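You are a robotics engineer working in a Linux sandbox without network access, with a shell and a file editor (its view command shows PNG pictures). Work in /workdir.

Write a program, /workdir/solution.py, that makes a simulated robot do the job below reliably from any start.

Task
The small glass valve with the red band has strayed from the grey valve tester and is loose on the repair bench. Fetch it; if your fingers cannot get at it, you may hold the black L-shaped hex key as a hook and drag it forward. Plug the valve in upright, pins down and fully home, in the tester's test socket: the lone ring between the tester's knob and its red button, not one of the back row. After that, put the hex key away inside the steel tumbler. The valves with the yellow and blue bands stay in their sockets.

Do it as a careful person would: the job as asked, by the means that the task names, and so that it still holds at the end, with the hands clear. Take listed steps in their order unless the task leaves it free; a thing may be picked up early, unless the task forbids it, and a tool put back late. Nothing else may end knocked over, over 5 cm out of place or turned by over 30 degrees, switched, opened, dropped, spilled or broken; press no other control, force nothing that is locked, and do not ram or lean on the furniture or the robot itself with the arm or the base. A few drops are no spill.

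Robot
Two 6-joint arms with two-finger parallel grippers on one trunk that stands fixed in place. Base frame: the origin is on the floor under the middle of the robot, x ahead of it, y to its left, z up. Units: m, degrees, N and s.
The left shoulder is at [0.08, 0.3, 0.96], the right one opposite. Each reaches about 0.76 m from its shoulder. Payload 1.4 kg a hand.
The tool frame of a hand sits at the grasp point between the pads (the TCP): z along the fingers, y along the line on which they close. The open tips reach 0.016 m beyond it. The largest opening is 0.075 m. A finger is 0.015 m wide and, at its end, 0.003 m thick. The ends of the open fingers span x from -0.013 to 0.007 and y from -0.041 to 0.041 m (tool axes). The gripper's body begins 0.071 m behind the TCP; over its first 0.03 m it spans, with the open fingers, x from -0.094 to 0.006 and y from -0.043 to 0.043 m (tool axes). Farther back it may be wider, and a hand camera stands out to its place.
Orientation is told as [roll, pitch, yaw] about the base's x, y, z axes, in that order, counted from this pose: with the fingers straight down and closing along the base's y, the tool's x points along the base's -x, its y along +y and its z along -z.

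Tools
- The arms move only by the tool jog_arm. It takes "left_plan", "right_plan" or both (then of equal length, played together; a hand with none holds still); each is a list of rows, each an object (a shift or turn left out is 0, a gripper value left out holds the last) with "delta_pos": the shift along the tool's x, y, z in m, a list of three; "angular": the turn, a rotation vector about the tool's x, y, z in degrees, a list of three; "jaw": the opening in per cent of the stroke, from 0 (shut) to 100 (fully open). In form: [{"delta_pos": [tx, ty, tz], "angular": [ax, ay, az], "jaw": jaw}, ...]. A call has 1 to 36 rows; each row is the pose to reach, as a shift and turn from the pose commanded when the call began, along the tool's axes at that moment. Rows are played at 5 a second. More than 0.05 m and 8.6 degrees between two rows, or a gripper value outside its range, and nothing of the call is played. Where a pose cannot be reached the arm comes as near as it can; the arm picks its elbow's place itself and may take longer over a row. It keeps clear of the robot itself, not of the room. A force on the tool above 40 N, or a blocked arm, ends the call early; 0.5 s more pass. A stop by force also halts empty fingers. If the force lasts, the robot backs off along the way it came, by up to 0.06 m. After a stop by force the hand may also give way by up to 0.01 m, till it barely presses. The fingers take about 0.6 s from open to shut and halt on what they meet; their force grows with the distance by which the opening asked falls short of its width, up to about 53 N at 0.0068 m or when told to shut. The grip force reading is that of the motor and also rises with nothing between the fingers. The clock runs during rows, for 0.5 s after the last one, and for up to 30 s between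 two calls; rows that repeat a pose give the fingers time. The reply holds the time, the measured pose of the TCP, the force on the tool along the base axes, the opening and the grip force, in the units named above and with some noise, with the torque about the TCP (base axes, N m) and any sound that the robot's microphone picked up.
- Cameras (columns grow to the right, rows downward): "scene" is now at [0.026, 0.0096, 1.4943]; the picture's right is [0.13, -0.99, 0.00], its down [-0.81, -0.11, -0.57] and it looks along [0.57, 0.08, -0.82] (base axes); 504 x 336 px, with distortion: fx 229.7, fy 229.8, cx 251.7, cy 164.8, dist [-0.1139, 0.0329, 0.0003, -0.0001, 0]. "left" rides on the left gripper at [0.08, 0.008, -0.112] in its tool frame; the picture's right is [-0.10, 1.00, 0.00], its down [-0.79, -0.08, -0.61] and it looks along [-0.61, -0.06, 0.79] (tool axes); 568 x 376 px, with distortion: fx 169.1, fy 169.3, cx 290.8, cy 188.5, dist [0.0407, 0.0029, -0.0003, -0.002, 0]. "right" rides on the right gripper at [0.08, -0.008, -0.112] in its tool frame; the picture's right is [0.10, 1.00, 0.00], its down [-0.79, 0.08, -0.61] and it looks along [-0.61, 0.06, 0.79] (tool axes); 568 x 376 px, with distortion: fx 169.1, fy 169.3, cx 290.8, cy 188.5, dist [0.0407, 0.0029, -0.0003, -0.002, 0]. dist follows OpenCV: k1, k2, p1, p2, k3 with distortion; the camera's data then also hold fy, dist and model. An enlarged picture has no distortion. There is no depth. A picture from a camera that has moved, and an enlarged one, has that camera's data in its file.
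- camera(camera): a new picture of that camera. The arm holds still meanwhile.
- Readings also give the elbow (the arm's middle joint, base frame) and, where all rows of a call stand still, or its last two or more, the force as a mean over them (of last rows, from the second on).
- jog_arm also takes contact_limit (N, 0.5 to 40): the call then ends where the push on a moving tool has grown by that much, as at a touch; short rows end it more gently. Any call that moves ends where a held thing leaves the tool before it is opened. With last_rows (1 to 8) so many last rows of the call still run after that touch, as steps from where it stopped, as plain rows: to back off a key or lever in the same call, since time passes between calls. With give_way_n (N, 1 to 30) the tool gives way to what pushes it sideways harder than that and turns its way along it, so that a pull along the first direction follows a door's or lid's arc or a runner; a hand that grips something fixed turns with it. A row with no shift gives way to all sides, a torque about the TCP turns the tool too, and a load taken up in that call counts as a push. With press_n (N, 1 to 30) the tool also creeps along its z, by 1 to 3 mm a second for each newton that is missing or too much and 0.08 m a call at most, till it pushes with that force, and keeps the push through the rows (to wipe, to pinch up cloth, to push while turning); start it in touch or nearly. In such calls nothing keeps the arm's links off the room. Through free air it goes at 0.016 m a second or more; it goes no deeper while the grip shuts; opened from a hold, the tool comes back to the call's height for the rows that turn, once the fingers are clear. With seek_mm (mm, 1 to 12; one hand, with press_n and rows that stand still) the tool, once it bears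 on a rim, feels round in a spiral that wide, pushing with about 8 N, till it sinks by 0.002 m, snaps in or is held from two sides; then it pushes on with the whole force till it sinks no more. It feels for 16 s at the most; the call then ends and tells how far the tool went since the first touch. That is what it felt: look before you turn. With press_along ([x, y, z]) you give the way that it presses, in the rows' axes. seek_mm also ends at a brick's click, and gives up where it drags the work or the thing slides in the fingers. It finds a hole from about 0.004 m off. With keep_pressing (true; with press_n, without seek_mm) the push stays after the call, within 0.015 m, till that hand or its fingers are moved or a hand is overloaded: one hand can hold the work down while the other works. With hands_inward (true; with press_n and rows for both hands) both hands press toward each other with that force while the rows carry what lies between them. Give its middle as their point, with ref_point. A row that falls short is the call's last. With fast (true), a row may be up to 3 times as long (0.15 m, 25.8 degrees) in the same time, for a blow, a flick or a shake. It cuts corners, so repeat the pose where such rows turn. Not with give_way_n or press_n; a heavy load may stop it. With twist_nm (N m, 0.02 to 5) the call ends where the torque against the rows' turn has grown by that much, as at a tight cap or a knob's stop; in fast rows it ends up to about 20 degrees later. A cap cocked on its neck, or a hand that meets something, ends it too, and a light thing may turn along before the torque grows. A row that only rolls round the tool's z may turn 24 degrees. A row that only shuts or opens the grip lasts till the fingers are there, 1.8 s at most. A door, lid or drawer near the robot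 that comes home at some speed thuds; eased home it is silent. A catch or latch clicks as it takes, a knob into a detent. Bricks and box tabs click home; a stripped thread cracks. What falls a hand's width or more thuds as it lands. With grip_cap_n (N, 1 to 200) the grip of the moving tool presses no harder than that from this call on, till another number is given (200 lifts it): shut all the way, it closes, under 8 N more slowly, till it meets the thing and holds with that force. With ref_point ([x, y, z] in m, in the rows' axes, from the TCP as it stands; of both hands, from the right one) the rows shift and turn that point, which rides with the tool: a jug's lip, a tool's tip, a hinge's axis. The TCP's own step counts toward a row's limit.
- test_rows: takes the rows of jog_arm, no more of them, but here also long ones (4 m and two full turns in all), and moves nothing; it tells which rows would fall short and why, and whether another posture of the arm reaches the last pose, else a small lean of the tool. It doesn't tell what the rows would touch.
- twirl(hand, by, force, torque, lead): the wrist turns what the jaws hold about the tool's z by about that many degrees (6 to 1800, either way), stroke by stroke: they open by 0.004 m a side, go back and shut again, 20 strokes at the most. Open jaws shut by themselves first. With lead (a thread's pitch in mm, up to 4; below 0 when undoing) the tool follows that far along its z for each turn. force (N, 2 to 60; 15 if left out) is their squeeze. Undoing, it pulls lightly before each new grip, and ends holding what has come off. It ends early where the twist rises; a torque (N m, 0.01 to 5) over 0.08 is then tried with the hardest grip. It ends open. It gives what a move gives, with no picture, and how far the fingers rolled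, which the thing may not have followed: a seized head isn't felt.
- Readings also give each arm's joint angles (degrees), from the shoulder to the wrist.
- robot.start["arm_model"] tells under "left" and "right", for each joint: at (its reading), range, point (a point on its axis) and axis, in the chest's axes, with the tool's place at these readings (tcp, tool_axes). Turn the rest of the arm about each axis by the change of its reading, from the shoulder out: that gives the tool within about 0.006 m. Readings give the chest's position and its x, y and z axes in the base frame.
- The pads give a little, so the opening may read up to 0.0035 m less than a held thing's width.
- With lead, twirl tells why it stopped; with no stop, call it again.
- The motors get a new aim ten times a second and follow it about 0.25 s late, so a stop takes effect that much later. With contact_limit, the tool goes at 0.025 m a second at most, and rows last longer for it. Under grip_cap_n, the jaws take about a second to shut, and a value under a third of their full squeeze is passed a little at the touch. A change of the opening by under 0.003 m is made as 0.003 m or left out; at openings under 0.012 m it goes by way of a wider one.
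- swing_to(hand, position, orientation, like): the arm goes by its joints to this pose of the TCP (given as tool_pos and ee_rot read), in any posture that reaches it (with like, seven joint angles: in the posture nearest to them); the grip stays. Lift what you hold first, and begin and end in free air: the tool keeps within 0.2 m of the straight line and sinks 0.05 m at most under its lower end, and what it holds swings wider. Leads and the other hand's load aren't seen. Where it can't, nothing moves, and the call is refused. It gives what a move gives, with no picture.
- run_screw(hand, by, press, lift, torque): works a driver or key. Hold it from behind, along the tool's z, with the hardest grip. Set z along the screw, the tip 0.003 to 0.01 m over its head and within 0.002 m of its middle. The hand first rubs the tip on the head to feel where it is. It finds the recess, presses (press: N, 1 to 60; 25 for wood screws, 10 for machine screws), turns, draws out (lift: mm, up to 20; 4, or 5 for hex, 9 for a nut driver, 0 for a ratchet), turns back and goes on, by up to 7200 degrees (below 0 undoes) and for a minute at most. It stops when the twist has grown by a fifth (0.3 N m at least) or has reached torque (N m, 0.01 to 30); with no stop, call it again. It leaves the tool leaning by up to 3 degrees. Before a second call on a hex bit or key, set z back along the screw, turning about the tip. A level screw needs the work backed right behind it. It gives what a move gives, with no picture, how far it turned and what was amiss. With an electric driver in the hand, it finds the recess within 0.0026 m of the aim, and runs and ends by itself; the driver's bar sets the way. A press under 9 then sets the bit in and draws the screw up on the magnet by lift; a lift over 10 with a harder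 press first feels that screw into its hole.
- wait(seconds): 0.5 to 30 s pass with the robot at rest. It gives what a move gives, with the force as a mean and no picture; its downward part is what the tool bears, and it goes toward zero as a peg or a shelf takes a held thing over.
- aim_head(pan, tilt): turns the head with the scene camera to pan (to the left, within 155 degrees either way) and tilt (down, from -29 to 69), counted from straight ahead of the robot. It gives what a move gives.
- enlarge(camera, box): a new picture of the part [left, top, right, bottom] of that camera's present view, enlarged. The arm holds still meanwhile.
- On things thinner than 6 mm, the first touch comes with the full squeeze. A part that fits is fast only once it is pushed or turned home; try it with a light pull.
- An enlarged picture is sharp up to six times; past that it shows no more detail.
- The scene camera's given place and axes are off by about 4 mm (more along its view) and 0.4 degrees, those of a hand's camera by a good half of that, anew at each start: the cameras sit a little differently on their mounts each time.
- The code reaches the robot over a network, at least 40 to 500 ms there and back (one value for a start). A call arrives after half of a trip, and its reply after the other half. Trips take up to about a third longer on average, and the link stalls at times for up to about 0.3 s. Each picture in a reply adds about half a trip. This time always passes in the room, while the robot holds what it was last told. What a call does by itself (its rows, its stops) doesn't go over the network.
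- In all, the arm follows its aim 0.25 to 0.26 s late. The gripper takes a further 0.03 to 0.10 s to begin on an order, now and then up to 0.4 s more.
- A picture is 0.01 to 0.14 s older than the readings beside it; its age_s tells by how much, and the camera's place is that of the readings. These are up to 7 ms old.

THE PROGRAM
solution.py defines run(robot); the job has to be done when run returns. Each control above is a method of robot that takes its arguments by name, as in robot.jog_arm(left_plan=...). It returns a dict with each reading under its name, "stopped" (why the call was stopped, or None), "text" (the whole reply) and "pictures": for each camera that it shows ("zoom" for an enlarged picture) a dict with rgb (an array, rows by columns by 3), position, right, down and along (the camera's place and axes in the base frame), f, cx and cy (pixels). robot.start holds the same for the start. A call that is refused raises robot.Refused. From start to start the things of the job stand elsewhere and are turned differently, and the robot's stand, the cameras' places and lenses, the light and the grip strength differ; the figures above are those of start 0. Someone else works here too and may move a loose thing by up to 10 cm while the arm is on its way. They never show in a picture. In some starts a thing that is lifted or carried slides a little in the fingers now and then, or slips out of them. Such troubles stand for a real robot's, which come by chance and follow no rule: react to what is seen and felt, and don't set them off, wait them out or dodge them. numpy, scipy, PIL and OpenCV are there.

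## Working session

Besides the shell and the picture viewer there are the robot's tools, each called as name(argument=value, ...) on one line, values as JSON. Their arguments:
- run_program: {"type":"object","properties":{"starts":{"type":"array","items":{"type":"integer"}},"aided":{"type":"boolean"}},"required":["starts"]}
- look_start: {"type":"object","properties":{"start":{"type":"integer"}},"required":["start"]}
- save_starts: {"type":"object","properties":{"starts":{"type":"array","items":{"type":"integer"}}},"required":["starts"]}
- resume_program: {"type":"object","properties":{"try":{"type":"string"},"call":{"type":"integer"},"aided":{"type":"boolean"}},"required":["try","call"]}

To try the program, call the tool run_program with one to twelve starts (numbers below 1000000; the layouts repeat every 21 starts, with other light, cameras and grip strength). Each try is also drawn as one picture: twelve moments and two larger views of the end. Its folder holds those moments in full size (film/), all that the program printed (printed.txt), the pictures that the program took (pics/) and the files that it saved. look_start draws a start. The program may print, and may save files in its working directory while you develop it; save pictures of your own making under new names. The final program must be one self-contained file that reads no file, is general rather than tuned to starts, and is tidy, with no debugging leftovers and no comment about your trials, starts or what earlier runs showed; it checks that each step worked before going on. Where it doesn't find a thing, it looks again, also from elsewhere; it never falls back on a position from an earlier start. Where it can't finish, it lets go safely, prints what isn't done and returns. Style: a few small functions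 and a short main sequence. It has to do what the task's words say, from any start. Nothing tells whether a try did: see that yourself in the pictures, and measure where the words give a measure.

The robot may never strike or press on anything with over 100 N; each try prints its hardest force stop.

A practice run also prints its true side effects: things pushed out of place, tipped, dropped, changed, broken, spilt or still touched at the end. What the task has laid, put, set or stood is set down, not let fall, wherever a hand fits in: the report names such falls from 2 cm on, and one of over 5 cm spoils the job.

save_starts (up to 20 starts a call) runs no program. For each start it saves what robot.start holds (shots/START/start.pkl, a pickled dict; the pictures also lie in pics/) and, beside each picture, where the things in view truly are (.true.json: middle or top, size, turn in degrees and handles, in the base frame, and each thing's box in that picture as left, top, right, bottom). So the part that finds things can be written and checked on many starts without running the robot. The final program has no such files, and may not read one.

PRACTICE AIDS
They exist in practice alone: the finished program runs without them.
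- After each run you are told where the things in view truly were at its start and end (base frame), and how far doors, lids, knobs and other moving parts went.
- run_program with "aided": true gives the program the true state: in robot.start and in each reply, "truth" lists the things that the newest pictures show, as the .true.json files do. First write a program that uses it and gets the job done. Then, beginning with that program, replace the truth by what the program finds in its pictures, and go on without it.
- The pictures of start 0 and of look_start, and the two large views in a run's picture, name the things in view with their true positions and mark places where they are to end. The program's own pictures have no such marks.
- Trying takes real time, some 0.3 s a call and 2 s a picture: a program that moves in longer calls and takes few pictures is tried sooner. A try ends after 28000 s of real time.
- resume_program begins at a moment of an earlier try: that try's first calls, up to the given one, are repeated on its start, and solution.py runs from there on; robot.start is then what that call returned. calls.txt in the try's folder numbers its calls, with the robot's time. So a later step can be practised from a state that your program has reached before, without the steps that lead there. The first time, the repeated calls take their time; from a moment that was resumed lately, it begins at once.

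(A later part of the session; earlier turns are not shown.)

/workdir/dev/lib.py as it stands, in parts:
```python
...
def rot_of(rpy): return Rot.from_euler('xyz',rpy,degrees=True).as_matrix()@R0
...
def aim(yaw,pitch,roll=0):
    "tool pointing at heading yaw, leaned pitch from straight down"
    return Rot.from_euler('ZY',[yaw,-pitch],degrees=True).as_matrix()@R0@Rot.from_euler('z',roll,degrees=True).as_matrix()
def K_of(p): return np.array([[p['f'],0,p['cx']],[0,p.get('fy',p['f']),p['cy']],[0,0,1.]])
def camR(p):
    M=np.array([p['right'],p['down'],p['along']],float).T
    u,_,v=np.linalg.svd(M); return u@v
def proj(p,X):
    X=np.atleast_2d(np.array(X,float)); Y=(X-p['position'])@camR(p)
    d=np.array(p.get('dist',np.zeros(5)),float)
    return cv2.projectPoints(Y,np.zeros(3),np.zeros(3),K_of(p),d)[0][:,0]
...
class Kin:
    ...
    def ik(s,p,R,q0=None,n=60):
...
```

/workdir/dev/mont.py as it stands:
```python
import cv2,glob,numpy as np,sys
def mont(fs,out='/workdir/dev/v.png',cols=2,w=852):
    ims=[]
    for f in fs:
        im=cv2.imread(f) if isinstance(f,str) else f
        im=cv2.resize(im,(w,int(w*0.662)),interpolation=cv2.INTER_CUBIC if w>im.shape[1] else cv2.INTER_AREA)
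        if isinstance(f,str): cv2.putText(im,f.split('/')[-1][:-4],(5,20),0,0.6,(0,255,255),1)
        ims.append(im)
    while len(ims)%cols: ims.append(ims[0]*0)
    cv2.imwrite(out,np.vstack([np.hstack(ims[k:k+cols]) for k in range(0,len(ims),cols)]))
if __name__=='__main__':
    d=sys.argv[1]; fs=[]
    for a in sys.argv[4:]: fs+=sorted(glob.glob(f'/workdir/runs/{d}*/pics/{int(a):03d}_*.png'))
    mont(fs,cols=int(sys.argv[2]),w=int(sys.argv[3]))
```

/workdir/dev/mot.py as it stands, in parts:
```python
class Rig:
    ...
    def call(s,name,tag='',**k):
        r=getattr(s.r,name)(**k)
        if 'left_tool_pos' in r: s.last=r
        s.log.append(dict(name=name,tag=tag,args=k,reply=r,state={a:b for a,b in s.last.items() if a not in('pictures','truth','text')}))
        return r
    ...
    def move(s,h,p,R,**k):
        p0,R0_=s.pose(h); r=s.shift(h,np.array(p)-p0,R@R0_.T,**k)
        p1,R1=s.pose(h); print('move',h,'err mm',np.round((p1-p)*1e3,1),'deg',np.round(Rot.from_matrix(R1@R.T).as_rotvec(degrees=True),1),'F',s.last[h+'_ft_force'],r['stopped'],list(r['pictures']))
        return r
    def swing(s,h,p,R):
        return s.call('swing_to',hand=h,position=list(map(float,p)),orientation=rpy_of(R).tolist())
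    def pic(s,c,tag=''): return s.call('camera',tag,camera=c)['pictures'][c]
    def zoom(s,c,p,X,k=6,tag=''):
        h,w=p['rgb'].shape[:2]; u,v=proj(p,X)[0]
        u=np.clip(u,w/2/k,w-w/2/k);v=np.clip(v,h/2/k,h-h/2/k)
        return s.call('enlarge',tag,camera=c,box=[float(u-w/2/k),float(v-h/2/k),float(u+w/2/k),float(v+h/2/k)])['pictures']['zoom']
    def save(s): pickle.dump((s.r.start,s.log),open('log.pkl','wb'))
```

View /workdir/dev/v.png

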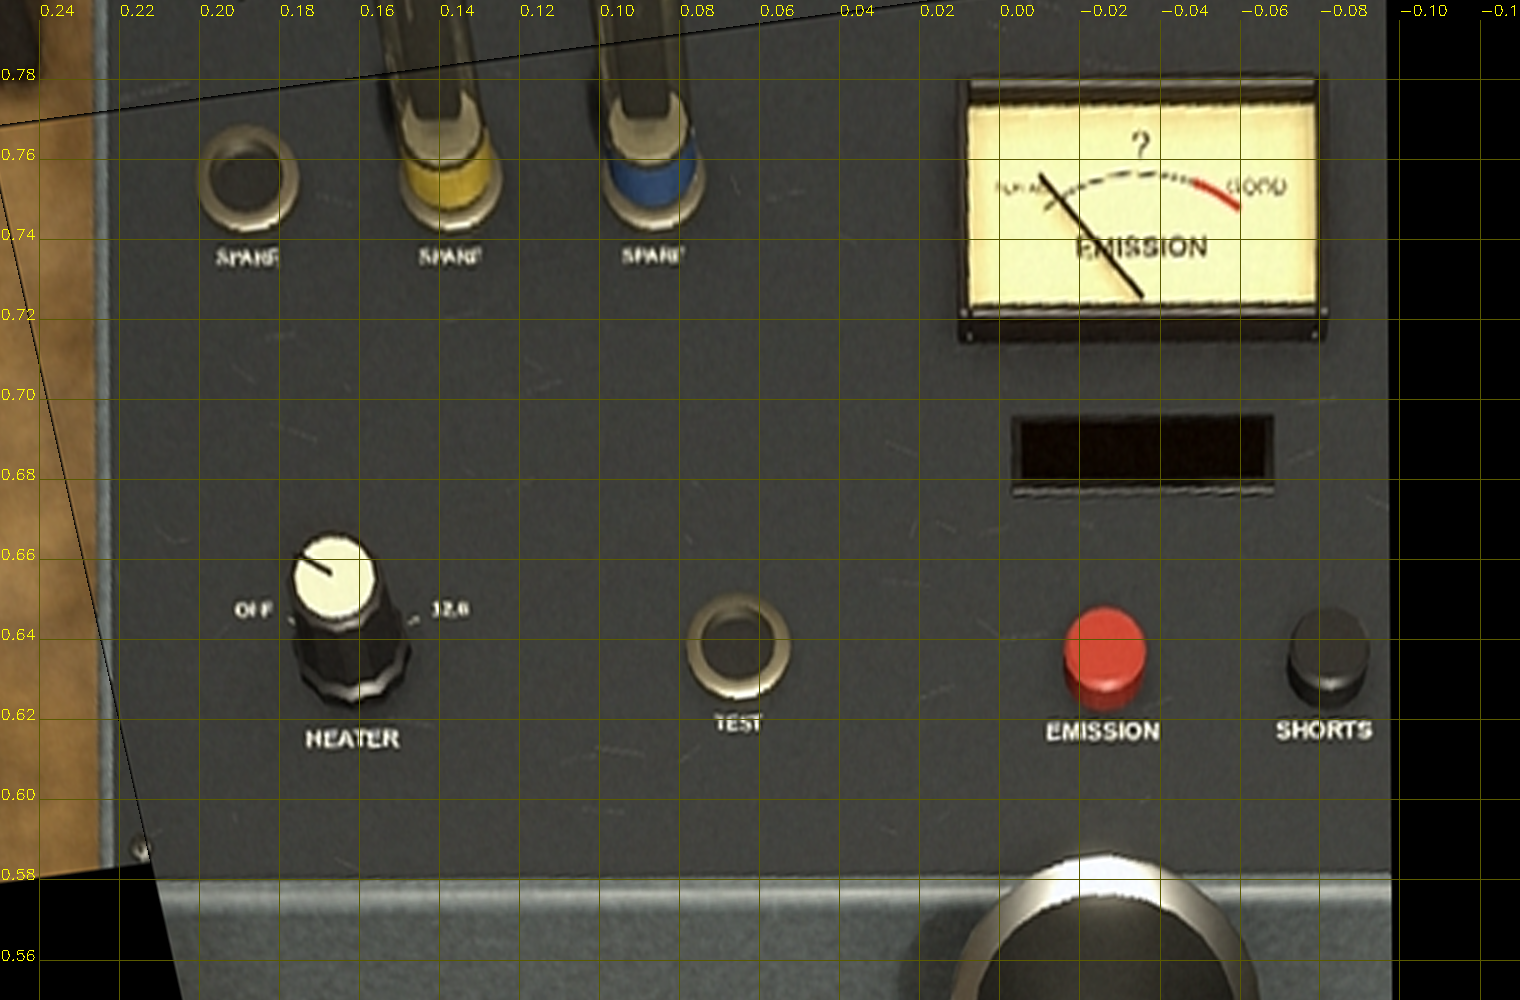

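```bash
cd /workdir/dev; cat > ba.py <<'E'
from lib import *
import sys,glob
from scipy.optimize import least_squares
from scipy.sparse import lil_matrix
np.set_printoptions(precision=2,suppress=True,linewidth=200)
def bundle(pics,S,yaw=0,verbose=True):
    "true camera poses from SIFT tracks; gauge from the tester's coloured parts"
    sift=cv2.SIFT_create(3000,contrastThreshold=0.015)
    H,W=pics[0]['rgb'].shape[:2]
    mask=np.full((2*H,2*W),255,np.uint8)
    cv2.fillPoly(mask,[np.array([[235,160],[255,160],[255,255],[325,255],[325,155],[350,155],[440,250],[400,376],[190,376],[160,250]])*2],0)
    F=[]
    for p in pics:
        g=cv2.cvtColor(p['rgb'],cv2.COLOR_RGB2GRAY); g=(255*(g/255.)**0.6).astype(np.uint8)
        k,d=sift.detectAndCompute(cv2.resize(g,None,fx=2,fy=2,interpolation=cv2.INTER_CUBIC),mask)
        uv=(np.array([x.pt for x in k])-0.25+0.5)/2-0.5
        n=cv2.undistortPoints(uv[:,None],K_of(p),np.array(p['dist']))[:,0]
        F.append((n,d))
    par={}
    def find(a):
        while par.setdefault(a,a)!=a: a=par[a]
        return a
    bf=cv2.BFMatcher();N=len(pics)
    C=np.array([p['position'] for p in pics])
    for i in range(N):
        dist=np.linalg.norm(C-C[i],axis=1)+0.2*np.array([np.linalg.norm(camR(p)-camR(pics[i])) for p in pics])
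        js=set(np.argsort(dist)[1:5].tolist()+np.random.default_rng(i).choice(N,4).tolist())-{i}
        for j in js:
            m=[a for a,b in bf.knnMatch(F[i][1],F[j][1],k=2) if a.distance<0.7*b.distance]
            if len(m)<20: continue
            a=F[i][0][[x.queryIdx for x in m]];b=F[j][0][[x.trainIdx for x in m]]
            E,ok=cv2.findEssentialMat(a,b,np.eye(3),cv2.RANSAC,0.999,0.6/169)
            for x,o in zip(m,ok.ravel()):
                if o: par[find((i,x.queryIdx))]=find((j,x.trainIdx))
    T={}
    for a in list(par): T.setdefault(find(a),[]).append(a)
    tr=[t for t in T.values() if len(t)>=4 and len({i for i,_ in t})==len(t)]
    tr=sorted(tr,key=len)[::-1][:1200]
    Rz=Rot.from_euler('z',yaw,degrees=True).as_matrix()
    LM=[(np.array(S)+Rz@x,fn) for x,fn in (([-.005,-.09,.0045],lambda c:(c[...,0]>2.2*c[...,1])&(c[...,0]>70)),([.1,-.1,.009],lambda c:(c[...,1]>190)&(c[...,2]<0.85*c[...,1])),
        ([.115,.07,.007],lambda c:(c[...,2]<0.35*c[...,1])&(c[...,1]>0.72*c[...,0])&(c[...,0]>50)),([.115,.02,.007],lambda c:(c[...,2]>1.6*c[...,0])&(c[...,2]>40)),([0,.095,.0185],lambda c:(c[...,1]>110)&(c[...,1]>0.8*c[...,0])&(c[...,2]<0.85*c[...,1])))]
    Rs=np.array([camR(p) for p in pics]);X=[];obs=[]
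    for t in tr:
        A=np.zeros((3,3));b=np.zeros(3)
        for i,k in t:
            d=Rs[i]@np.r_[F[i][0][k],1];d/=np.linalg.norm(d);M=np.eye(3)-np.outer(d,d)+1e-5*np.eye(3);A+=M;b+=M@(C[i]+0.5*d)
        x=np.linalg.solve(A,b)
        if (x-C[i])@d<0.08: x=C[i]+0.6*d
        obs+=[(i,len(X),*F[i][0][k]) for i,k in t];X.append(x)
    lo=[]
    for i,p in enumerate(pics):
        c=p['rgb'].astype(float)
        for j,(x,fn) in enumerate(LM):
            n,l,stt,cc=cv2.connectedComponentsWithStats(fn(c).astype(np.uint8));uv=proj(p,x)[0]
            cand=[k for k in range(1,n) if stt[k,4]>=(60 if j==1 else 8) and np.hypot(*(cc[k]-uv))<28]
            if cand:
                k=min(cand,key=lambda k:np.hypot(*(cc[k]-uv)))
                lo.append((i,j,*cv2.undistortPoints(cc[k][None,None],K_of(p),np.array(p['dist']))[0,0]))
    X=np.array(X);nx=len(X);X=np.vstack([X,[x for x,_ in LM]])
    obs=np.array(obs+[(i,j+nx,a,b) for i,j,a,b in lo]);ci=obs[:,0].astype(int);pi=obs[:,1].astype(int);w0=np.where(pi>=nx,.5,1)
    C0=C.copy();X0=X.copy();Rs=Rs.copy()
    for it,sc in enumerate([20]*4+[5]*4+[1.5]*5+[.5]*10):
        Y=np.einsum('nji,nj->ni',Rs[ci],X[pi]-C[ci]);z=np.maximum(Y[:,2],.02);r=(obs[:,2:]-Y[:,:2]/z[:,None])*169
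        w=w0/(1+(r**2).sum(1)/(sc/w0)**2)
        D=np.zeros((len(r),2,3));D[:,0,0]=D[:,1,1]=169/z;D[:,:,2]=-169*Y[:,:2]/z[:,None]**2
        Jx=np.einsum('nab,ncb->nac',D,Rs[ci]);Jr=np.cross(Jx,(X[pi]-C[ci])[:,None,:]);Jc=np.concatenate([-Jx,Jr],2)
        U=np.zeros((N,6,6));V=np.zeros((len(X),3,3));Wm=np.zeros((N,len(X),6,3));gc=np.zeros((N,6));gx=np.zeros((len(X),3))
        np.add.at(U,ci,np.einsum('n,nai,naj->nij',w,Jc,Jc));np.add.at(V,pi,np.einsum('n,nai,naj->nij',w,Jx,Jx))
        np.add.at(Wm,(ci,pi),np.einsum('n,nai,naj->nij',w,Jc,Jx));np.add.at(gc,ci,np.einsum('n,nai,na->ni',w,Jc,r));np.add.at(gx,pi,np.einsum('n,nai,na->ni',w,Jx,r))
        V[:nx]+=np.eye(3)*(300 if it<8 else 30);V[nx:]+=np.eye(3)*1e8;gx[nx:]+=1e8*(X0[nx:]-X[nx:]);U+=np.eye(6)*10
        Vi=np.linalg.inv(V);WV=np.einsum('npij,pjk->npik',Wm,Vi)
        A=-(WV.transpose(0,2,1,3).reshape(6*N,-1)@Wm.transpose(0,2,1,3).reshape(6*N,-1).T)
        for i in range(N):A[6*i:6*i+6,6*i:6*i+6]+=U[i]
        dc=np.linalg.solve(A,(gc-np.einsum('npik,pk->ni',WV,gx)).ravel()).reshape(N,6)
        X=X+np.einsum('pij,pj->pi',Vi,gx-np.einsum('npij,ni->pj',Wm,dc));C=C+dc[:,:3];Rs=Rot.from_rotvec(dc[:,3:]).as_matrix()@Rs
    e=np.linalg.norm(r,axis=1)
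    if verbose: print('tracks',nx,'median res',np.median(e[pi<nx]),'lm res',[round(float(np.median(e[pi==nx+j])),2) for j in range(len(LM))])
    return C,Rs
if __name__=='__main__':
    st,log=pickle.load(open(glob.glob(f'/workdir/runs/{sys.argv[1]}*/log.pkl')[0],'rb'))
    E=[e for e in log if e['tag'] in('cal','small')];pics=[e['reply']['pictures']['left'] for e in E]
    C,Rs=bundle(pics,[.626,.06,.89])
    out=[]
    for e,p,c,R in zip(E,pics,C,Rs):
        s=e['state'];dR=R@camR(p).T;tcp=np.array(s['left_tool_pos']);tt=c+dR@(tcp-p['position'])
        print(e['tag'],np.array(s['left_joint angles'])[[0,1,3,4,5,6]],'dTCP',(tt-tcp)*1e3,'dR tool',rot_of(s['left_ee_rot']).T@Rot.from_matrix(dR).as_rotvec(degrees=True),'F',s['left_ft_force'])
    pickle.dump((C,Rs),open(f'ba{sys.argv[1]}.pkl','wb'))
E
time python3 ba.py 005
```

```text
tracks 1200 median res 0.265919666259244 lm res [0.45, 0.93, 1.01, 1.39, 16.0]
cal [ 22.9  31.8  80.8  12.5  79.6 -15.8] dTCP [  9.3   25.52 -22.03] dR tool [7.87 2.66 3.29] F [-6.8, 4.2, -1.3]
cal [22.1 28.8 84.  13.4 99.5 16.5] dTCP [ 12.12  22.33 -25.63] dR tool [5.72 5.96 5.38] F [-0.8, -0.5, -3.6]
cal [25.1 37.3 63.3 20.6 85.9 -3.5] dTCP [  6.12  26.2  -24.28] dR tool [7.16 4.04 3.63] F [-12.0, 4.4, -3.9]
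cal [23.1 28.7 87.4 12.7 81.3 -9.2] dTCP [  9.8   25.53 -22.33] dR tool [7.56 3.69 4.06] F [8.0, -4.5, 1.0]
cal [ 27.6  30.9  70.1  24.4 106.    8.7] dTCP [ 11.51  29.21 -24.61] dR tool [6.23 4.47 5.67] F [-8.2, 4.4, -2.0]
cal [25.2 34.8 73.  20.2 98.2  9.5] dTCP [  8.65  24.87 -22.43] dR tool [6.08 5.06 5.53] F [2.0, -1.2, 0.9]
cal [16.4 26.5 80.6 21.2 82.6 -2.1] dTCP [ 14.43  21.08 -25.29] dR tool [7.09 4.72 4.03] F [-1.2, -0.8, -1.1]
cal [ 27.2  35.6  66.3  29.8 102.    8.6] dTCP [  9.45  29.48 -22.04] dR tool [5.97 4.54 6.01] F [-6.9, 4.1, -2.6]
cal [17.2 18.3 94.7 12.7 80.1  2. ] dTCP [ 15.95  25.23 -26.18] dR tool [6.85 5.27 3.38] F [9.1, -3.2, 2.1]
cal [ 29.1  32.7  70.   28.3 101.7  19.4] dTCP [  8.49  33.45 -21.69] dR tool [4.93 5.45 5.92] F [-10.0, 6.4, -3.5]
cal [28.8 34.5 73.2 23.1 97.4  2.8] dTCP [  6.89  28.63 -20.65] dR tool [6.49 4.19 5.73] F [6.5, -4.0, 2.8]
cal [ 15.4  22.   93.4  14.2  75.5 -19.7] dTCP [ 16.49  21.7  -24.62] dR tool [8.31 2.51 3.37] F [0.5, 0.3, -0.9]
cal [ 16.6  21.9  89.2  14.6  83.2 -15. ] dTCP [ 17.39  23.   -25.66] dR tool [8.05 2.91 3.63] F [-3.8, 1.3, -2.8]
cal [22.5 38.2 60.7 27.8 90.3 -5.7] dTCP [  9.09  24.59 -24.14] dR tool [7.34 3.73 4.53] F [-11.3, 5.4, -4.4]
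cal [23.4 39.  61.8 30.5 91.3  1.2] dTCP [  8.56  26.59 -21.6 ] dR tool [6.54 4.51 5.09] F [-2.6, 2.0, 0.2]
small [23.4 39.5 61.9 30.8 91.2  1.2] dTCP [  8.26  26.   -21.43] dR tool [6.52 4.53 5.21] F [-6.5, 2.8, -2.5]
small [23.4 40.  61.2 31.  91.2  1.2] dTCP [  7.96  25.76 -21.4 ] dR tool [6.53 4.53 5.2 ] F [-6.5, 3.4, -1.4]
small [23.3 40.5 60.5 31.2 91.2  1.1] dTCP [  7.69  24.99 -21.39] dR tool [6.55 4.53 5.22] F [-6.6, 3.3, -1.8]
small [23.3 40.5 60.3 31.3 91.2  1.2] dTCP [  7.45  25.06 -21.75] dR tool [6.56 4.56 5.21] F [1.5, -1.5, 0.9]
small [23.4 40.5 61.3 31.3 91.2  1.2] dTCP [  7.64  25.35 -21.77] dR tool [6.51 4.58 5.29] F [4.3, -1.4, 0.7]
small [23.5 40.6 62.  31.2 91.3  1.2] dTCP [  7.69  26.06 -21.82] dR tool [6.46 4.61 5.33] F [5.2, -1.8, 0.8]
small [23.5 40.2 62.9 30.9 91.3  1.2] dTCP [  8.31  26.3  -21.88] dR tool [6.46 4.61 5.37] F [5.1, -2.4, -0.1]
small [23.5 40.  63.4 30.7 91.3  1.2] dTCP [  8.16  25.78 -21.75] dR tool [6.47 4.59 5.38] F [1.9, -1.2, -0.2]
small [23.3 39.8 63.6 30.6 91.2  1.2] dTCP [  7.34  24.59 -22.11] dR tool [6.54 4.6  5.45] F [6.1, -2.9, 0.9]
small [23.2 39.4 64.3 30.3 91.2  1.1] dTCP [  7.24  23.51 -21.75] dR tool [6.58 4.62 5.49] F [8.1, -4.2, 2.6]
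small [23.3 39.4 64.4 30.3 91.3  1.2] dTCP [  7.8   24.44 -21.54] dR tool [6.54 4.61 5.47] F [1.8, -0.7, -0.3]
small [23.4 39.4 64.2 30.2 91.3  1.2] dTCP [  8.08  25.15 -21.46] dR tool [6.49 4.59 5.38] F [-2.2, 1.4, -2.9]
small [23.5 39.4 64.  30.2 91.4  1.3] dTCP [  8.47  26.22 -21.69] dR tool [6.47 4.57 5.33] F [-3.4, 1.0, -3.0]
small [23.7 39.4 63.6 30.2 91.5  1.3] dTCP [  8.4   26.61 -21.38] dR tool [6.47 4.53 5.29] F [-5.4, 3.3, -2.8]
small [23.7 39.3 63.  30.5 91.5  1.3] dTCP [  8.74  26.49 -21.59] dR tool [6.47 4.54 5.24] F [-4.0, 2.5, -1.8]
small [23.7 39.3 62.9 30.8 91.5  1.3] dTCP [  8.45  26.56 -21.6 ] dR tool [6.46 4.54 5.28] F [-3.3, 1.8, -1.6]
small [23.7 39.2 62.1 31.4 91.4  1.3] dTCP [  8.54  26.38 -21.66] dR tool [6.47 4.55 5.25] F [-4.0, 2.4, -1.5]
small [23.7 39.3 62.1 31.4 91.5  1.3] dTCP [  8.29  26.55 -21.77] dR tool [6.47 4.56 5.24] F [1.4, 0.5, 0.8]
small [23.7 39.3 62.1 31.3 91.5  1.3] dTCP [  8.33  26.67 -21.69] dR tool [6.47 4.57 5.25] F [3.4, 0.0, 1.5]
small [23.7 39.3 62.3 31.1 91.5  1.3] dTCP [  8.23  26.69 -21.8 ] dR tool [6.49 4.58 5.24] F [7.9, -2.4, 2.9]
small [23.7 39.4 62.8 30.7 91.5  1.3] dTCP [  8.19  26.72 -21.21] dR tool [6.47 4.55 5.27] F [2.7, -1.1, 2.8]
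real	0m16.961s
user	0m26.910s
sys	0m0.668s
```

```bash
cd /workdir/dev; cat > ov.py <<'E'
from lib import *
from mont import mont
import glob,sys
def circ(c,r,n=40): a=np.linspace(0,2*np.pi,n); return np.array(c)+r*np.c_[np.cos(a),np.sin(a),0*a]
def rect(x0,x1,y0,y1,z): 
    P=np.array([[x0,y0,z],[x1,y0,z],[x1,y1,z],[x0,y1,z],[x0,y0,z]]); return np.vstack([np.linspace(P[i],P[i+1],20) for i in range(4)])
M=[circ([0,0,.002],.0127),circ([.115,.12,.002],.0127),circ([-.005,-.09,.007],.0097),circ([0,.095,.0185],.0095),rect(.075,.125,-.1425,-.0575,.009),rect(-.06,.16,-.24,.16,0),rect(-.06,.16,-.24,.16,-.07),circ([.115,.07,.007],.0108),circ([.115,.02,.007],.0108),circ([.115,.07,.05],.0108),circ([.115,.02,.05],.0108)]
def draw(im,p,curves,k,col):
    for c in curves:
        ok=((c-p['position'])@camR(p))[:,2]>0.03
        if ok.sum()>1: cv2.polylines(im,[(((proj(p,c[ok])+.5)*k-.5)*8).astype(np.int32)],False,col,1,cv2.LINE_AA,3)
if __name__=='__main__':
    st,log=pickle.load(open(glob.glob(f'/workdir/runs/005*/log.pkl')[0],'rb'))
    E=[e for e in log if e['tag'] in('cal','small')];pics=[e['reply']['pictures']['left'] for e in E]
    C,Rs=pickle.load(open('ba005.pkl','rb'))
    ims=[]
    for i in (0,1,6,14):
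        p=pics[i];k=1.5;im=cv2.resize(p['rgb'][:,:,::-1],None,fx=k,fy=k,interpolation=cv2.INTER_CUBIC)
        W=[m+[.626,.06,.89] for m in M]
        draw(im,p,W,k,(0,255,0))
        q=dict(p,position=C[i],right=Rs[i][:,0],down=Rs[i][:,1],along=Rs[i][:,2]);draw(im,q,W,k,(255,0,255))
        ims.append(im)
    mont(ims)
E
python3 ov.py
```

```text
(no output)
```

View /workdir/dev/v.png

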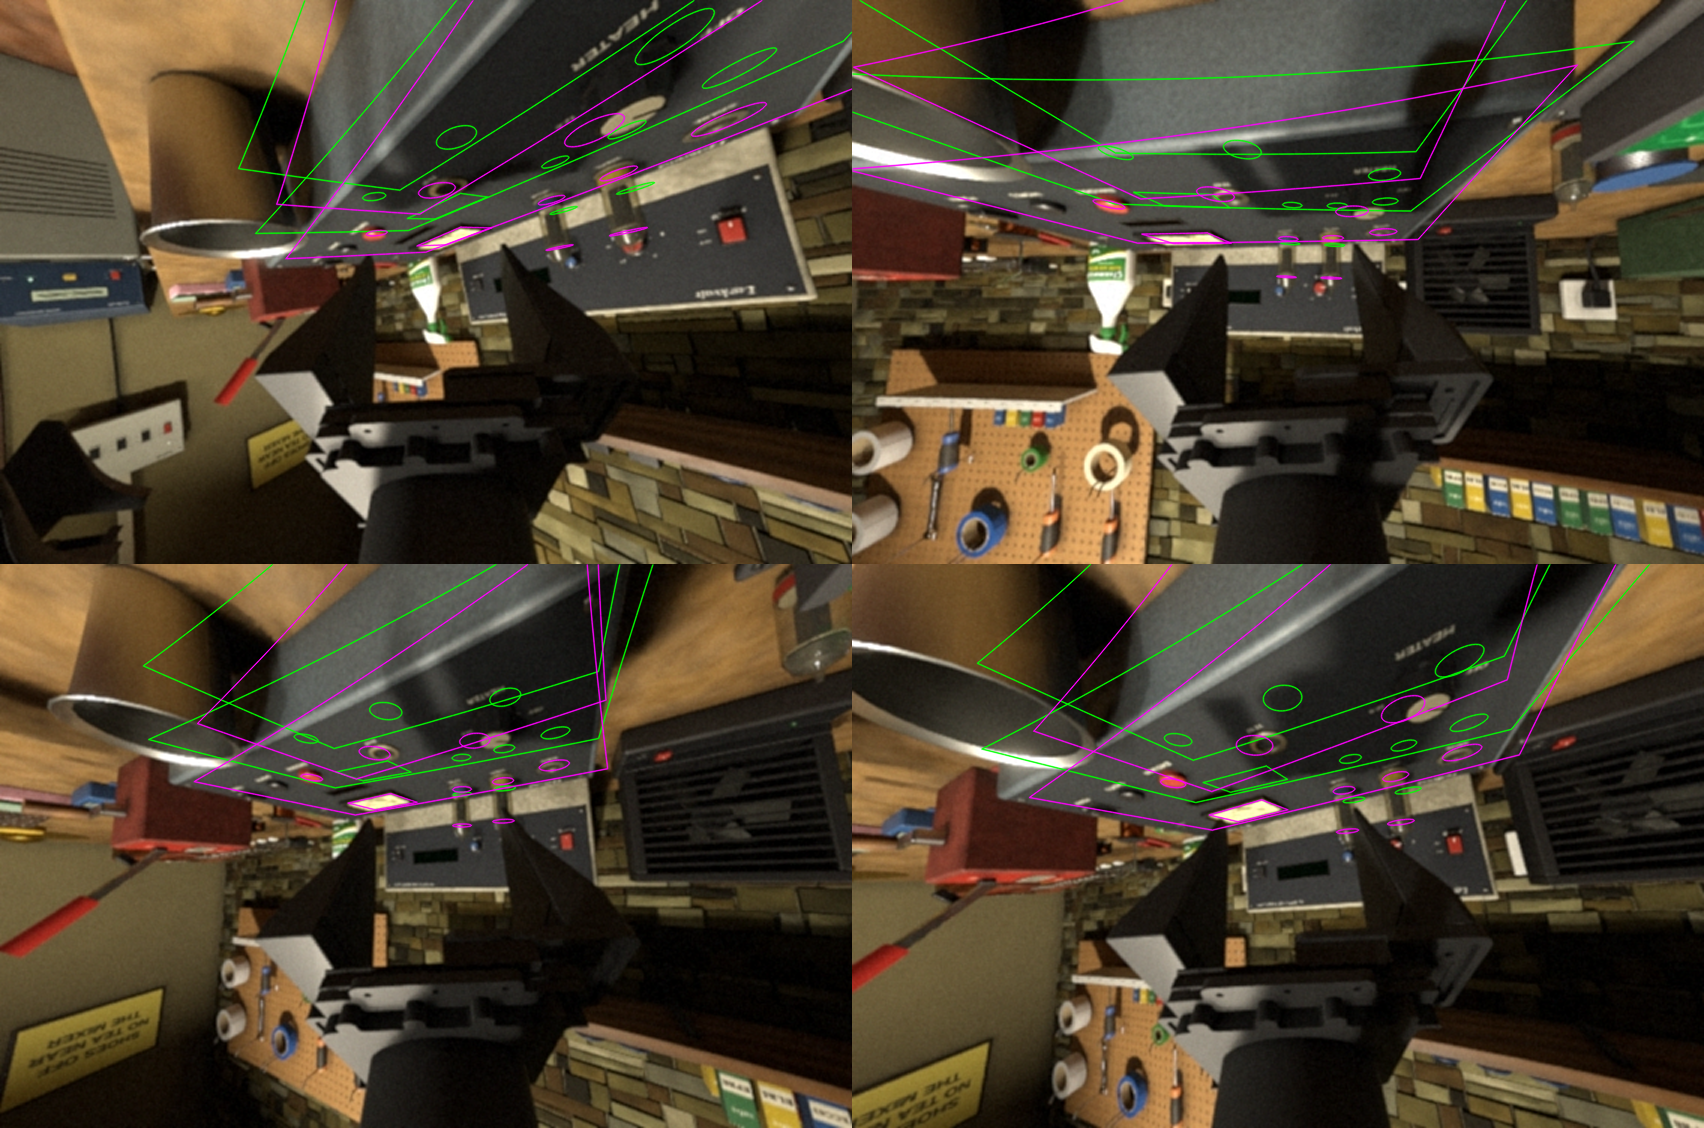

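```bash
cd /workdir/dev; cat > gauge.py <<'E'
from ov import *
from scipy.optimize import least_squares
from scipy import ndimage as ndi
np.set_printoptions(precision=2,suppress=True,linewidth=200)
def setpose(p,c,R): return dict(p,position=c,right=R[:,0],down=R[:,1],along=R[:,2])
LM=[([-.005,-.09,.0045],lambda c:(c[...,0]>2.2*c[...,1])&(c[...,0]>70),8),([.1,-.1,.009],lambda c:(c[...,1]>190)&(c[...,2]<0.9*c[...,1]),60),
   ([0,.095,.0185],lambda c:(c[...,1]>90)&(c[...,1]>0.8*c[...,0])&(c[...,2]<0.85*c[...,1]),25),
   ([0,0,.002],lambda c:(c[...,0]>1.12*c[...,2])&(c[...,0]>35),25),([.115,.12,.002],lambda c:(c[...,0]>1.12*c[...,2])&(c[...,0]>35),15)]
def gauge(pics,C,Rs,S):
    S=np.array(S)
    for rad in (22,8,5):
        O=[]
        for i,p in enumerate(pics):
            q=setpose(p,C[i],Rs[i]);c=cv2.GaussianBlur(p['rgb'].astype(np.float32),(0,0),.7)
            for j,(x,fn,a) in enumerate(LM):
                m=fn(c)
                if j>=3: m=ndi.binary_fill_holes(ndi.binary_closing(m))
                n,l,stt,cc=cv2.connectedComponentsWithStats(m.astype(np.uint8));uv=proj(q,S+x)[0]
                cand=[k for k in range(1,n) if 1500>stt[k,4]>=a and np.hypot(*(cc[k]-uv))<rad]
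                if cand: O.append((i,j,cc[max(cand,key=lambda k:stt[k,4])]))
        def app(z):
            dR=Rot.from_rotvec(z[:3]).as_matrix(); return (1+z[6])*(C-S)@dR.T+S+z[3:6],dR@Rs
        def res(z):
            c,R=app(z); return np.concatenate([proj(setpose(pics[i],c[i],R[i]),S+LM[j][0])[0]-uv for i,j,uv in O])
        r=least_squares(res,np.zeros(7),loss='cauchy',f_scale=.7);C,Rs=app(r.x)
        e=np.linalg.norm(r.fun.reshape(-1,2),axis=1);J=np.array([o[1] for o in O])
        print(r.x*[57,57,57,1e3,1e3,1e3,100],[(int((J==j).sum()),round(float(np.median(e[J==j])),2)) for j in range(5) if (J==j).any()])
    return C,Rs
if __name__=='__main__':
    st,log=pickle.load(open(glob.glob(f'/workdir/runs/005*/log.pkl')[0],'rb'))
    E=[e for e in log if e['tag'] in('cal','small')];pics=[e['reply']['pictures']['left'] for e in E]
    C,Rs=gauge(pics,*pickle.load(open('ba005.pkl','rb')),[.626,.06,.89])
    pickle.dump((C,Rs),open('ba005g.pkl','wb'))
    K=Kin(st,'left');I=K.idx
    Q=[K.ik(np.array(e['state']['left_tool_pos']),rot_of(e['state']['left_ee_rot']),e['state']['left_joint angles'],n=5)[0] for e in E]
    for e,p,c,R,q in list(zip(E,pics,C,Rs,Q)):
        s=e['state'];dR=R@camR(p).T;tcp=np.array(s['left_tool_pos']);tt=c+dR@(tcp-p['position'])
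        qt,_=K.ik(tt,dR@rot_of(s['left_ee_rot']),q)
        print(q[I],'dTCP',(tt-tcp)*1e3,'dR tool',rot_of(s['left_ee_rot']).T@Rot.from_matrix(dR).as_rotvec(degrees=True),'dq',(qt-q)[I])
E
python3 gauge.py | head -24
```

```text
[ 0.69 -1.17  2.71  1.05 -9.   -2.04 -1.04] [(35, 0.61), (36, 0.92), (34, 0.28), (36, 2.86), (12, 16.82)]
[ 0.23 -0.08  0.49  0.11 -0.41 -0.08  0.51] [(35, 0.58), (36, 1.12), (34, 0.25), (33, 2.71)]
[ 0.03 -0.02  0.04 -0.2   0.09  0.11 -0.09] [(35, 0.57), (36, 1.15), (33, 0.24), (32, 2.69)]
[ 22.93  31.77  80.93  12.45  79.63 -15.77] dTCP [  8.57  12.63 -24.85] dR tool [4.3  2.76 2.61] dq [-2.61  4.38 -3.78  3.83 -5.3  -5.16]
[22.06 28.88 83.9  13.48 99.36 16.42] dTCP [  9.31   9.87 -27.68] dR tool [2.59 4.44 4.34] dq [-2.47  4.58 -3.27  2.22 -5.52 -5.45]
[25.06 37.26 63.4  20.53 85.84 -3.54] dTCP [  5.73  14.08 -27.25] dR tool [3.6  3.55 3.11] dq [-2.5   3.11 -1.62  2.6  -5.3  -4.96]
[23.04 28.63 87.37 12.78 81.25 -9.26] dTCP [  9.17  11.51 -25.49] dR tool [4.06 3.37 3.13] dq [-2.57  4.91 -4.14  3.8  -5.21 -5.69]
[ 27.61  30.8   70.25  24.34 105.95   8.69] dTCP [  9.03  15.82 -27.47] dR tool [2.84 3.6  4.71] dq [-2.95  2.61 -0.11  0.47 -5.55 -5.76]
[25.21 34.85 72.95 20.24 98.09  9.44] dTCP [  7.55  12.64 -25.01] dR tool [2.78 3.99 4.44] dq [-2.46  3.76 -2.77  2.51 -5.11 -5.67]
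[16.41 26.47 80.53 21.33 82.61 -2.05] dTCP [  9.72   7.46 -27.28] dR tool [3.71 3.82 3.06] dq [-2.09  5.5  -4.5   3.39 -4.98 -5.15]
[ 27.16  35.55  66.35  29.76 101.9    8.51] dTCP [  8.02  16.36 -25.  ] dR tool [2.68 3.69 4.71] dq [-2.81  3.03 -1.33  1.43 -5.07 -6.1 ]
[17.2  18.24 94.77 12.62 80.07  1.96] dTCP [ 11.81   9.83 -28.93] dR tool [3.49 4.14 2.61] dq [-2.69  5.82 -3.98  2.8  -5.56 -5.25]
[ 29.13  32.62  70.09  28.23 101.7   19.32] dTCP [  8.14  19.37 -25.39] dR tool [1.83 4.02 4.68] dq [-3.17  2.56 -0.39  0.87 -5.22 -6.32]
[28.77 34.42 73.34 23.03 97.43  2.79] dTCP [  7.23  15.09 -24.16] dR tool [3.11 3.6  4.54] dq [-2.67  3.14 -1.73  2.05 -5.07 -6.04]
[ 15.46  22.02  93.35  14.23  75.54 -19.62] dTCP [ 11.93   7.07 -26.79] dR tool [4.8  2.51 2.47] dq [-2.28  6.15 -5.06  3.7  -5.19 -5.34]
[ 16.67  21.87  89.44  14.47  83.25 -14.92] dTCP [ 11.94   8.94 -27.52] dR tool [4.51 2.83 2.8 ] dq [-2.53  5.48 -4.12  2.99 -5.46 -5.05]
[22.5 38.2 60.7 27.8 90.3 -5.7] dTCP [  6.54  12.83 -26.29] dR tool [3.85 3.35 3.59] dq [-2.43  3.73 -2.65  2.84 -5.23 -5.28]
[23.44 38.91 61.86 30.56 91.27  1.21] dTCP [  6.88  14.36 -24.11] dR tool [3.21 3.75 3.87] dq [-2.51  4.01 -3.46  3.32 -4.93 -5.67]
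[23.38 39.57 61.81 30.94 91.13  1.12] dTCP [  6.74  13.83 -23.92] dR tool [3.2  3.78 3.93] dq [-2.43  4.17 -3.77  3.5  -4.83 -5.72]
[23.4  40.02 61.2  31.   91.15  1.13] dTCP [  6.5   13.69 -23.88] dR tool [3.21 3.77 3.93] dq [-2.4   4.13 -3.75  3.51 -4.83 -5.69]
[23.36 40.51 60.33 31.38 91.2   1.17] dTCP [  6.27  13.   -23.85] dR tool [3.23 3.77 3.95] dq [-2.32  4.18 -3.87  3.58 -4.79 -5.65]
[23.37 40.49 60.35 31.28 91.21  1.18] dTCP [  6.04  13.07 -24.22] dR tool [3.24 3.8  3.94] dq [-2.32  4.12 -3.69  3.49 -4.8  -5.64]
[23.41 40.51 61.37 31.24 91.24  1.16] dTCP [  6.33  13.32 -24.25] dR tool [3.22 3.83 3.96] dq [-2.35  4.26 -3.9   3.58 -4.76 -5.71]
[23.46 40.58 61.93 31.32 91.26  1.21] dTCP [  6.43  13.99 -24.31] dR tool [3.18 3.85 3.96] dq [-2.41  4.29 -3.91  3.59 -4.75 -5.77]
```

```bash
cd /workdir/dev; cat > fitm.py <<'E'
from ov import *
from scipy.optimize import least_squares
np.set_printoptions(precision=2,suppress=True,linewidth=200)
st,log=pickle.load(open(glob.glob(f'/workdir/runs/005*/log.pkl')[0],'rb'))
E=[e for e in log if e['tag'] in('cal','small')];pics=[e['reply']['pictures']['left'] for e in E]
C,Rs=pickle.load(open('ba005g.pkl','rb'))
K=Kin(st,'left');I=K.idx;S=np.array([.626,.06,.89])
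Q=np.array([K.ik(np.array(e['state']['left_tool_pos']),rot_of(e['state']['left_ee_rot']),e['state']['left_joint angles'],n=5)[0] for e in E])
# camera in tool frame per picture
for e,p in list(zip(E,pics))[:5]:
    s=e['state'];R=rot_of(s['left_ee_rot']);print(R.T@(p['position']-s['left_tool_pos'])*1e3,Rot.from_matrix(R.T@camR(p)).as_rotvec(degrees=True))
def grav(q):
    p,R,J,P=K.fk(q,True);A=J[3:].T
    com=[(P[1]+P[2])/2,(P[2]+P[3])/2,(P[3]+P[4])/2,P[5],P[5]+0.06*R[:,2]];m=[1.4,1.0,.45,.4,.7]
    return np.array([0]+[sum(A[j]@np.cross(com[k]-P[j],[0,0,-9.81*m[k]]) for k in range(j-1,5)) for j in range(1,6)])
G=np.array([grav(q) for q in Q]);print(G[:6])
Qraw=np.array([e['state']['left_joint angles'] for e in E])
sg=np.zeros((len(Q),6));prev=Q[0]*0
for i in range(1,len(Q)):
    d=(Q[i]-Q[i-1])[I];sg[i]=np.clip(sg[i-1]+d/0.15,-1,1)
def model(z,i):
    q=Q[i].copy();p0,R0_=K.fk(q);q[I]+=z[:6]+z[6:12]*G[i]+z[25:31]*sg[i];p,R=K.fk(q)
    c=R0_.T@(pics[i]['position']-p0)+z[12:15]/1e3;Rc=Rot.from_rotvec(z[15:18],degrees=True).as_matrix()@R0_.T@camR(pics[i])
    dR=Rot.from_rotvec(z[18:21],degrees=True).as_matrix()
    return (1+z[24]/100)*dR@(p+R@c-S)+S+z[21:24]/1e3,dR@R@Rc
def run(sig):
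    def res(z):
        o=[]
        for i in range(1,len(Q)):
            c,R=model(z,i);o+=[(c-C[i])*1e3,Rot.from_matrix(R@Rs[i].T).as_rotvec(degrees=True)*5]
        return np.r_[np.concatenate(o),0.4*z/sig]
    r=least_squares(res,np.zeros(31));z=r.x;e=r.fun[:-31].reshape(-1,6)
    print('off',z[:6],'sag',z[6:12],'cam',z[12:18],'gauge',z[18:25],'back',z[25:]);print('  rms mm',e[:,:3].std(0),'deg',e[:,3:].std(0)/5);return e
t=1e-4
run(np.r_[[3]*6,[t]*6,[2]*3,[.2]*3,[1]*3,[3]*3,1,[t]*6])
run(np.r_[[3]*6,[1]*6,[2]*3,[.2]*3,[1]*3,[3]*3,1,[t]*6])
run(np.r_[[3]*6,[1]*6,[10]*3,[4]*3,[1]*3,[3]*3,1,[t]*6])
e=run(np.r_[[3]*6,[1]*6,[10]*3,[4]*3,[1]*3,[3]*3,1,[.3]*6])
print(e[:20])
E
python3 fitm.py
```

```text
[  80.3     8.01 -112.28] [-28.35 -31.45  91.78]
[  80.41    8.68 -112.2 ] [-28.48 -31.38  91.82]
[  80.05    6.84 -112.03] [-28.09 -31.75  91.8 ]
[  80.6     8.3  -112.26] [-28.4  -31.33  91.8 ]
[  80.14    8.75 -111.94] [-28.39 -31.39  91.82]
[[ 0.   10.92  6.49  1.48  0.08 -0.  ]
 [ 0.   10.53  6.47  1.46 -0.08 -0.  ]
 [ 0.   11.7   6.61  1.55  0.03 -0.  ]
 [ 0.   10.41  6.37  1.42  0.08 -0.  ]
 [ 0.   10.83  6.52  1.46 -0.13 -0.  ]
 [ 0.   11.3   6.49  1.43 -0.07 -0.  ]]
off [-0.92  0.81 -0.89  6.28 -0.67 -2.84] sag [-0. -0. -0.  0.  0. -0.] cam [ 1.82  0.88  0.92  0.22 -0.07 -0.  ] gauge [-1.76 -1.77 -3.31 14.94 -4.06  0.   -4.05] back [-0. -0.  0. -0.  0. -0.]
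  rms mm [0.44 0.75 0.41] deg [0.04 0.05 0.09]
off [-0.93  0.81  3.44  5.52 -0.74 -2.86] sag [-0.    0.   -0.68  0.62  0.04 -0.  ] cam [ 2.18  0.99  0.35  0.19 -0.08 -0.  ] gauge [-1.75 -1.79 -3.28 15.22 -4.21 -0.17 -4.25] back [-0. -0.  0. -0.  0. -0.]
  rms mm [0.44 0.73 0.38] deg [0.04 0.05 0.09]
off [-0.91  0.74  3.45  5.48 -0.66 -1.48] sag [ 0.    0.   -0.68  0.65  0.06  0.  ] cam [ 2.28  4.21  0.54  0.26 -0.1   1.4 ] gauge [-1.75 -1.75 -3.25 15.36 -4.3  -0.05 -4.26] back [-0. -0.  0. -0.  0. -0.]
  rms mm [0.44 0.72 0.38] deg [0.05 0.05 0.09]
off [-0.98  1.08 -0.23  6.26 -0.94 -1.46] sag [ 0.    0.   -0.16  0.2   0.42 -0.  ] cam [ 0.64  2.71 -1.35  0.05 -0.19  1.02] gauge [-1.49 -1.97 -3.58 15.47 -4.14 -1.42 -3.99] back [-0.14 -0.04  0.03  0.   -0.06 -0.05]
  rms mm [0.23 0.28 0.32] deg [0.03 0.04 0.03]
[[ 0.32  0.33  0.46  0.44  0.1   0.25]
 [ 0.78  0.53  0.25 -0.26 -0.03  0.24]
 [-0.03 -0.2   0.38  0.02  0.08 -0.04]
 [-0.09  0.36  0.15  0.09  0.21 -0.01]
 [-0.06 -0.09 -0.3  -0.03  0.01 -0.16]
 [-0.25  0.7  -0.22 -0.31  0.44 -0.15]
 [-0.08  0.12  0.2  -0.09  0.17  0.04]
 [-0.06  0.16  0.44  0.22 -0.26 -0.44]
 [-0.2  -0.13  0.03 -0.02  0.48 -0.31]
 [-0.01 -0.11 -0.11  0.03  0.02  0.09]
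 [-0.4  -0.32  0.57  0.39  0.51 -0.2 ]
 [ 0.38  0.11 -0.42  0.26  0.03 -0.24]
 [ 0.23 -0.4   0.09  0.07 -0.12  0.09]
 [-0.19 -0.25 -0.66 -0.04  0.19 -0.16]
 [-0.23 -0.23 -0.36 -0.09  0.03  0.02]
 [ 0.07 -0.08 -0.17 -0.17 -0.18  0.1 ]
 [ 0.05  0.25 -0.17 -0.18 -0.17 -0.05]
 [ 0.3   0.26  0.05 -0.21 -0.27 -0.  ]
 [ 0.15  0.34  0.27 -0.17 -0.19  0.07]
 [ 0.25 -0.    0.6  -0.15 -0.33 -0.04]]
```

```bash
cd /workdir
cat > solution.py <<'E'
exec(open('/workdir/dev/lib.py').read()); exec(open('/workdir/dev/mot.py').read())
def run(robot):
    g=Rig(robot); sc=robot.start['pictures']['scene']
    try:
        g.move('right',[0.3,-0.35,1.02],aim(0,20))
        g.move('left',[0.40,0.3,1.02],aim(0,10))
        rng=np.random.default_rng(1);K=g.kin['left'];L=[]
        while len(L)<44:
            P=rng.uniform([.42,-.02,.97],[.66,.36,1.08]);yaw=np.degrees(np.arctan2(P[1]-.3,P[0]-.06))
            R=aim(yaw+rng.uniform(-35,20),rng.uniform(-10,62),rng.uniform(-50,50))
            q,e=K.ik(P,R);c=P+R@[.08,0,-.112]
            if e>1e-3 or q[3]<30 or c[2]<1.0: continue
            Rc=R@np.array([[-.1,1,0],[-.79,-.08,-.61],[-.61,-.06,.79]]).T
            Y=(np.array([[.626,.155,.9],[.621,-.03,.9],[.726,-.04,.9],[.741,.18,.89]])-c)@Rc;uv=Y[:,:2]/Y[:,2:]*169+[290,188]
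            vis=(Y[:,2]>0)&(uv[:,0]>30)&(uv[:,0]<540)&(uv[:,1]>20)&(uv[:,1]<350)&((uv[:,1]<170)|(abs(uv[:,0]-295)>(uv[:,1]-160)*1.2+60))
            if vis.sum()<3: continue
            L.append((P,R,q))
        cur=np.array(g.last['left_joint angles']);n=0
        while L:
            i=min(range(len(L)),key=lambda i:np.abs(L[i][2]-cur).sum());P,R,cur=L.pop(i)
            try: g.swing('left',P,R)
            except robot.Refused as e: print(e);continue
            g.call('wait',seconds=.5)
            p=g.pic('left','cal');n+=1
            if n%6==0:
                g.zoom('left',p,[.626,.09,.89],2.5,'z');g.zoom('left',p,[.68,-.03,.89],2.5,'z')
        g.swing('left',[.3,.42,1.0],aim(20,10))
        for X in([.626,.12,.89],[.66,-.06,.89],[.74,.13,.9],[.68,.35,.85],[.52,.27,.82],[.524,-.03,.87]): g.zoom('scene',sc,X,6,'scene')
    finally: g.save()
E
```

```text
(no output)
```

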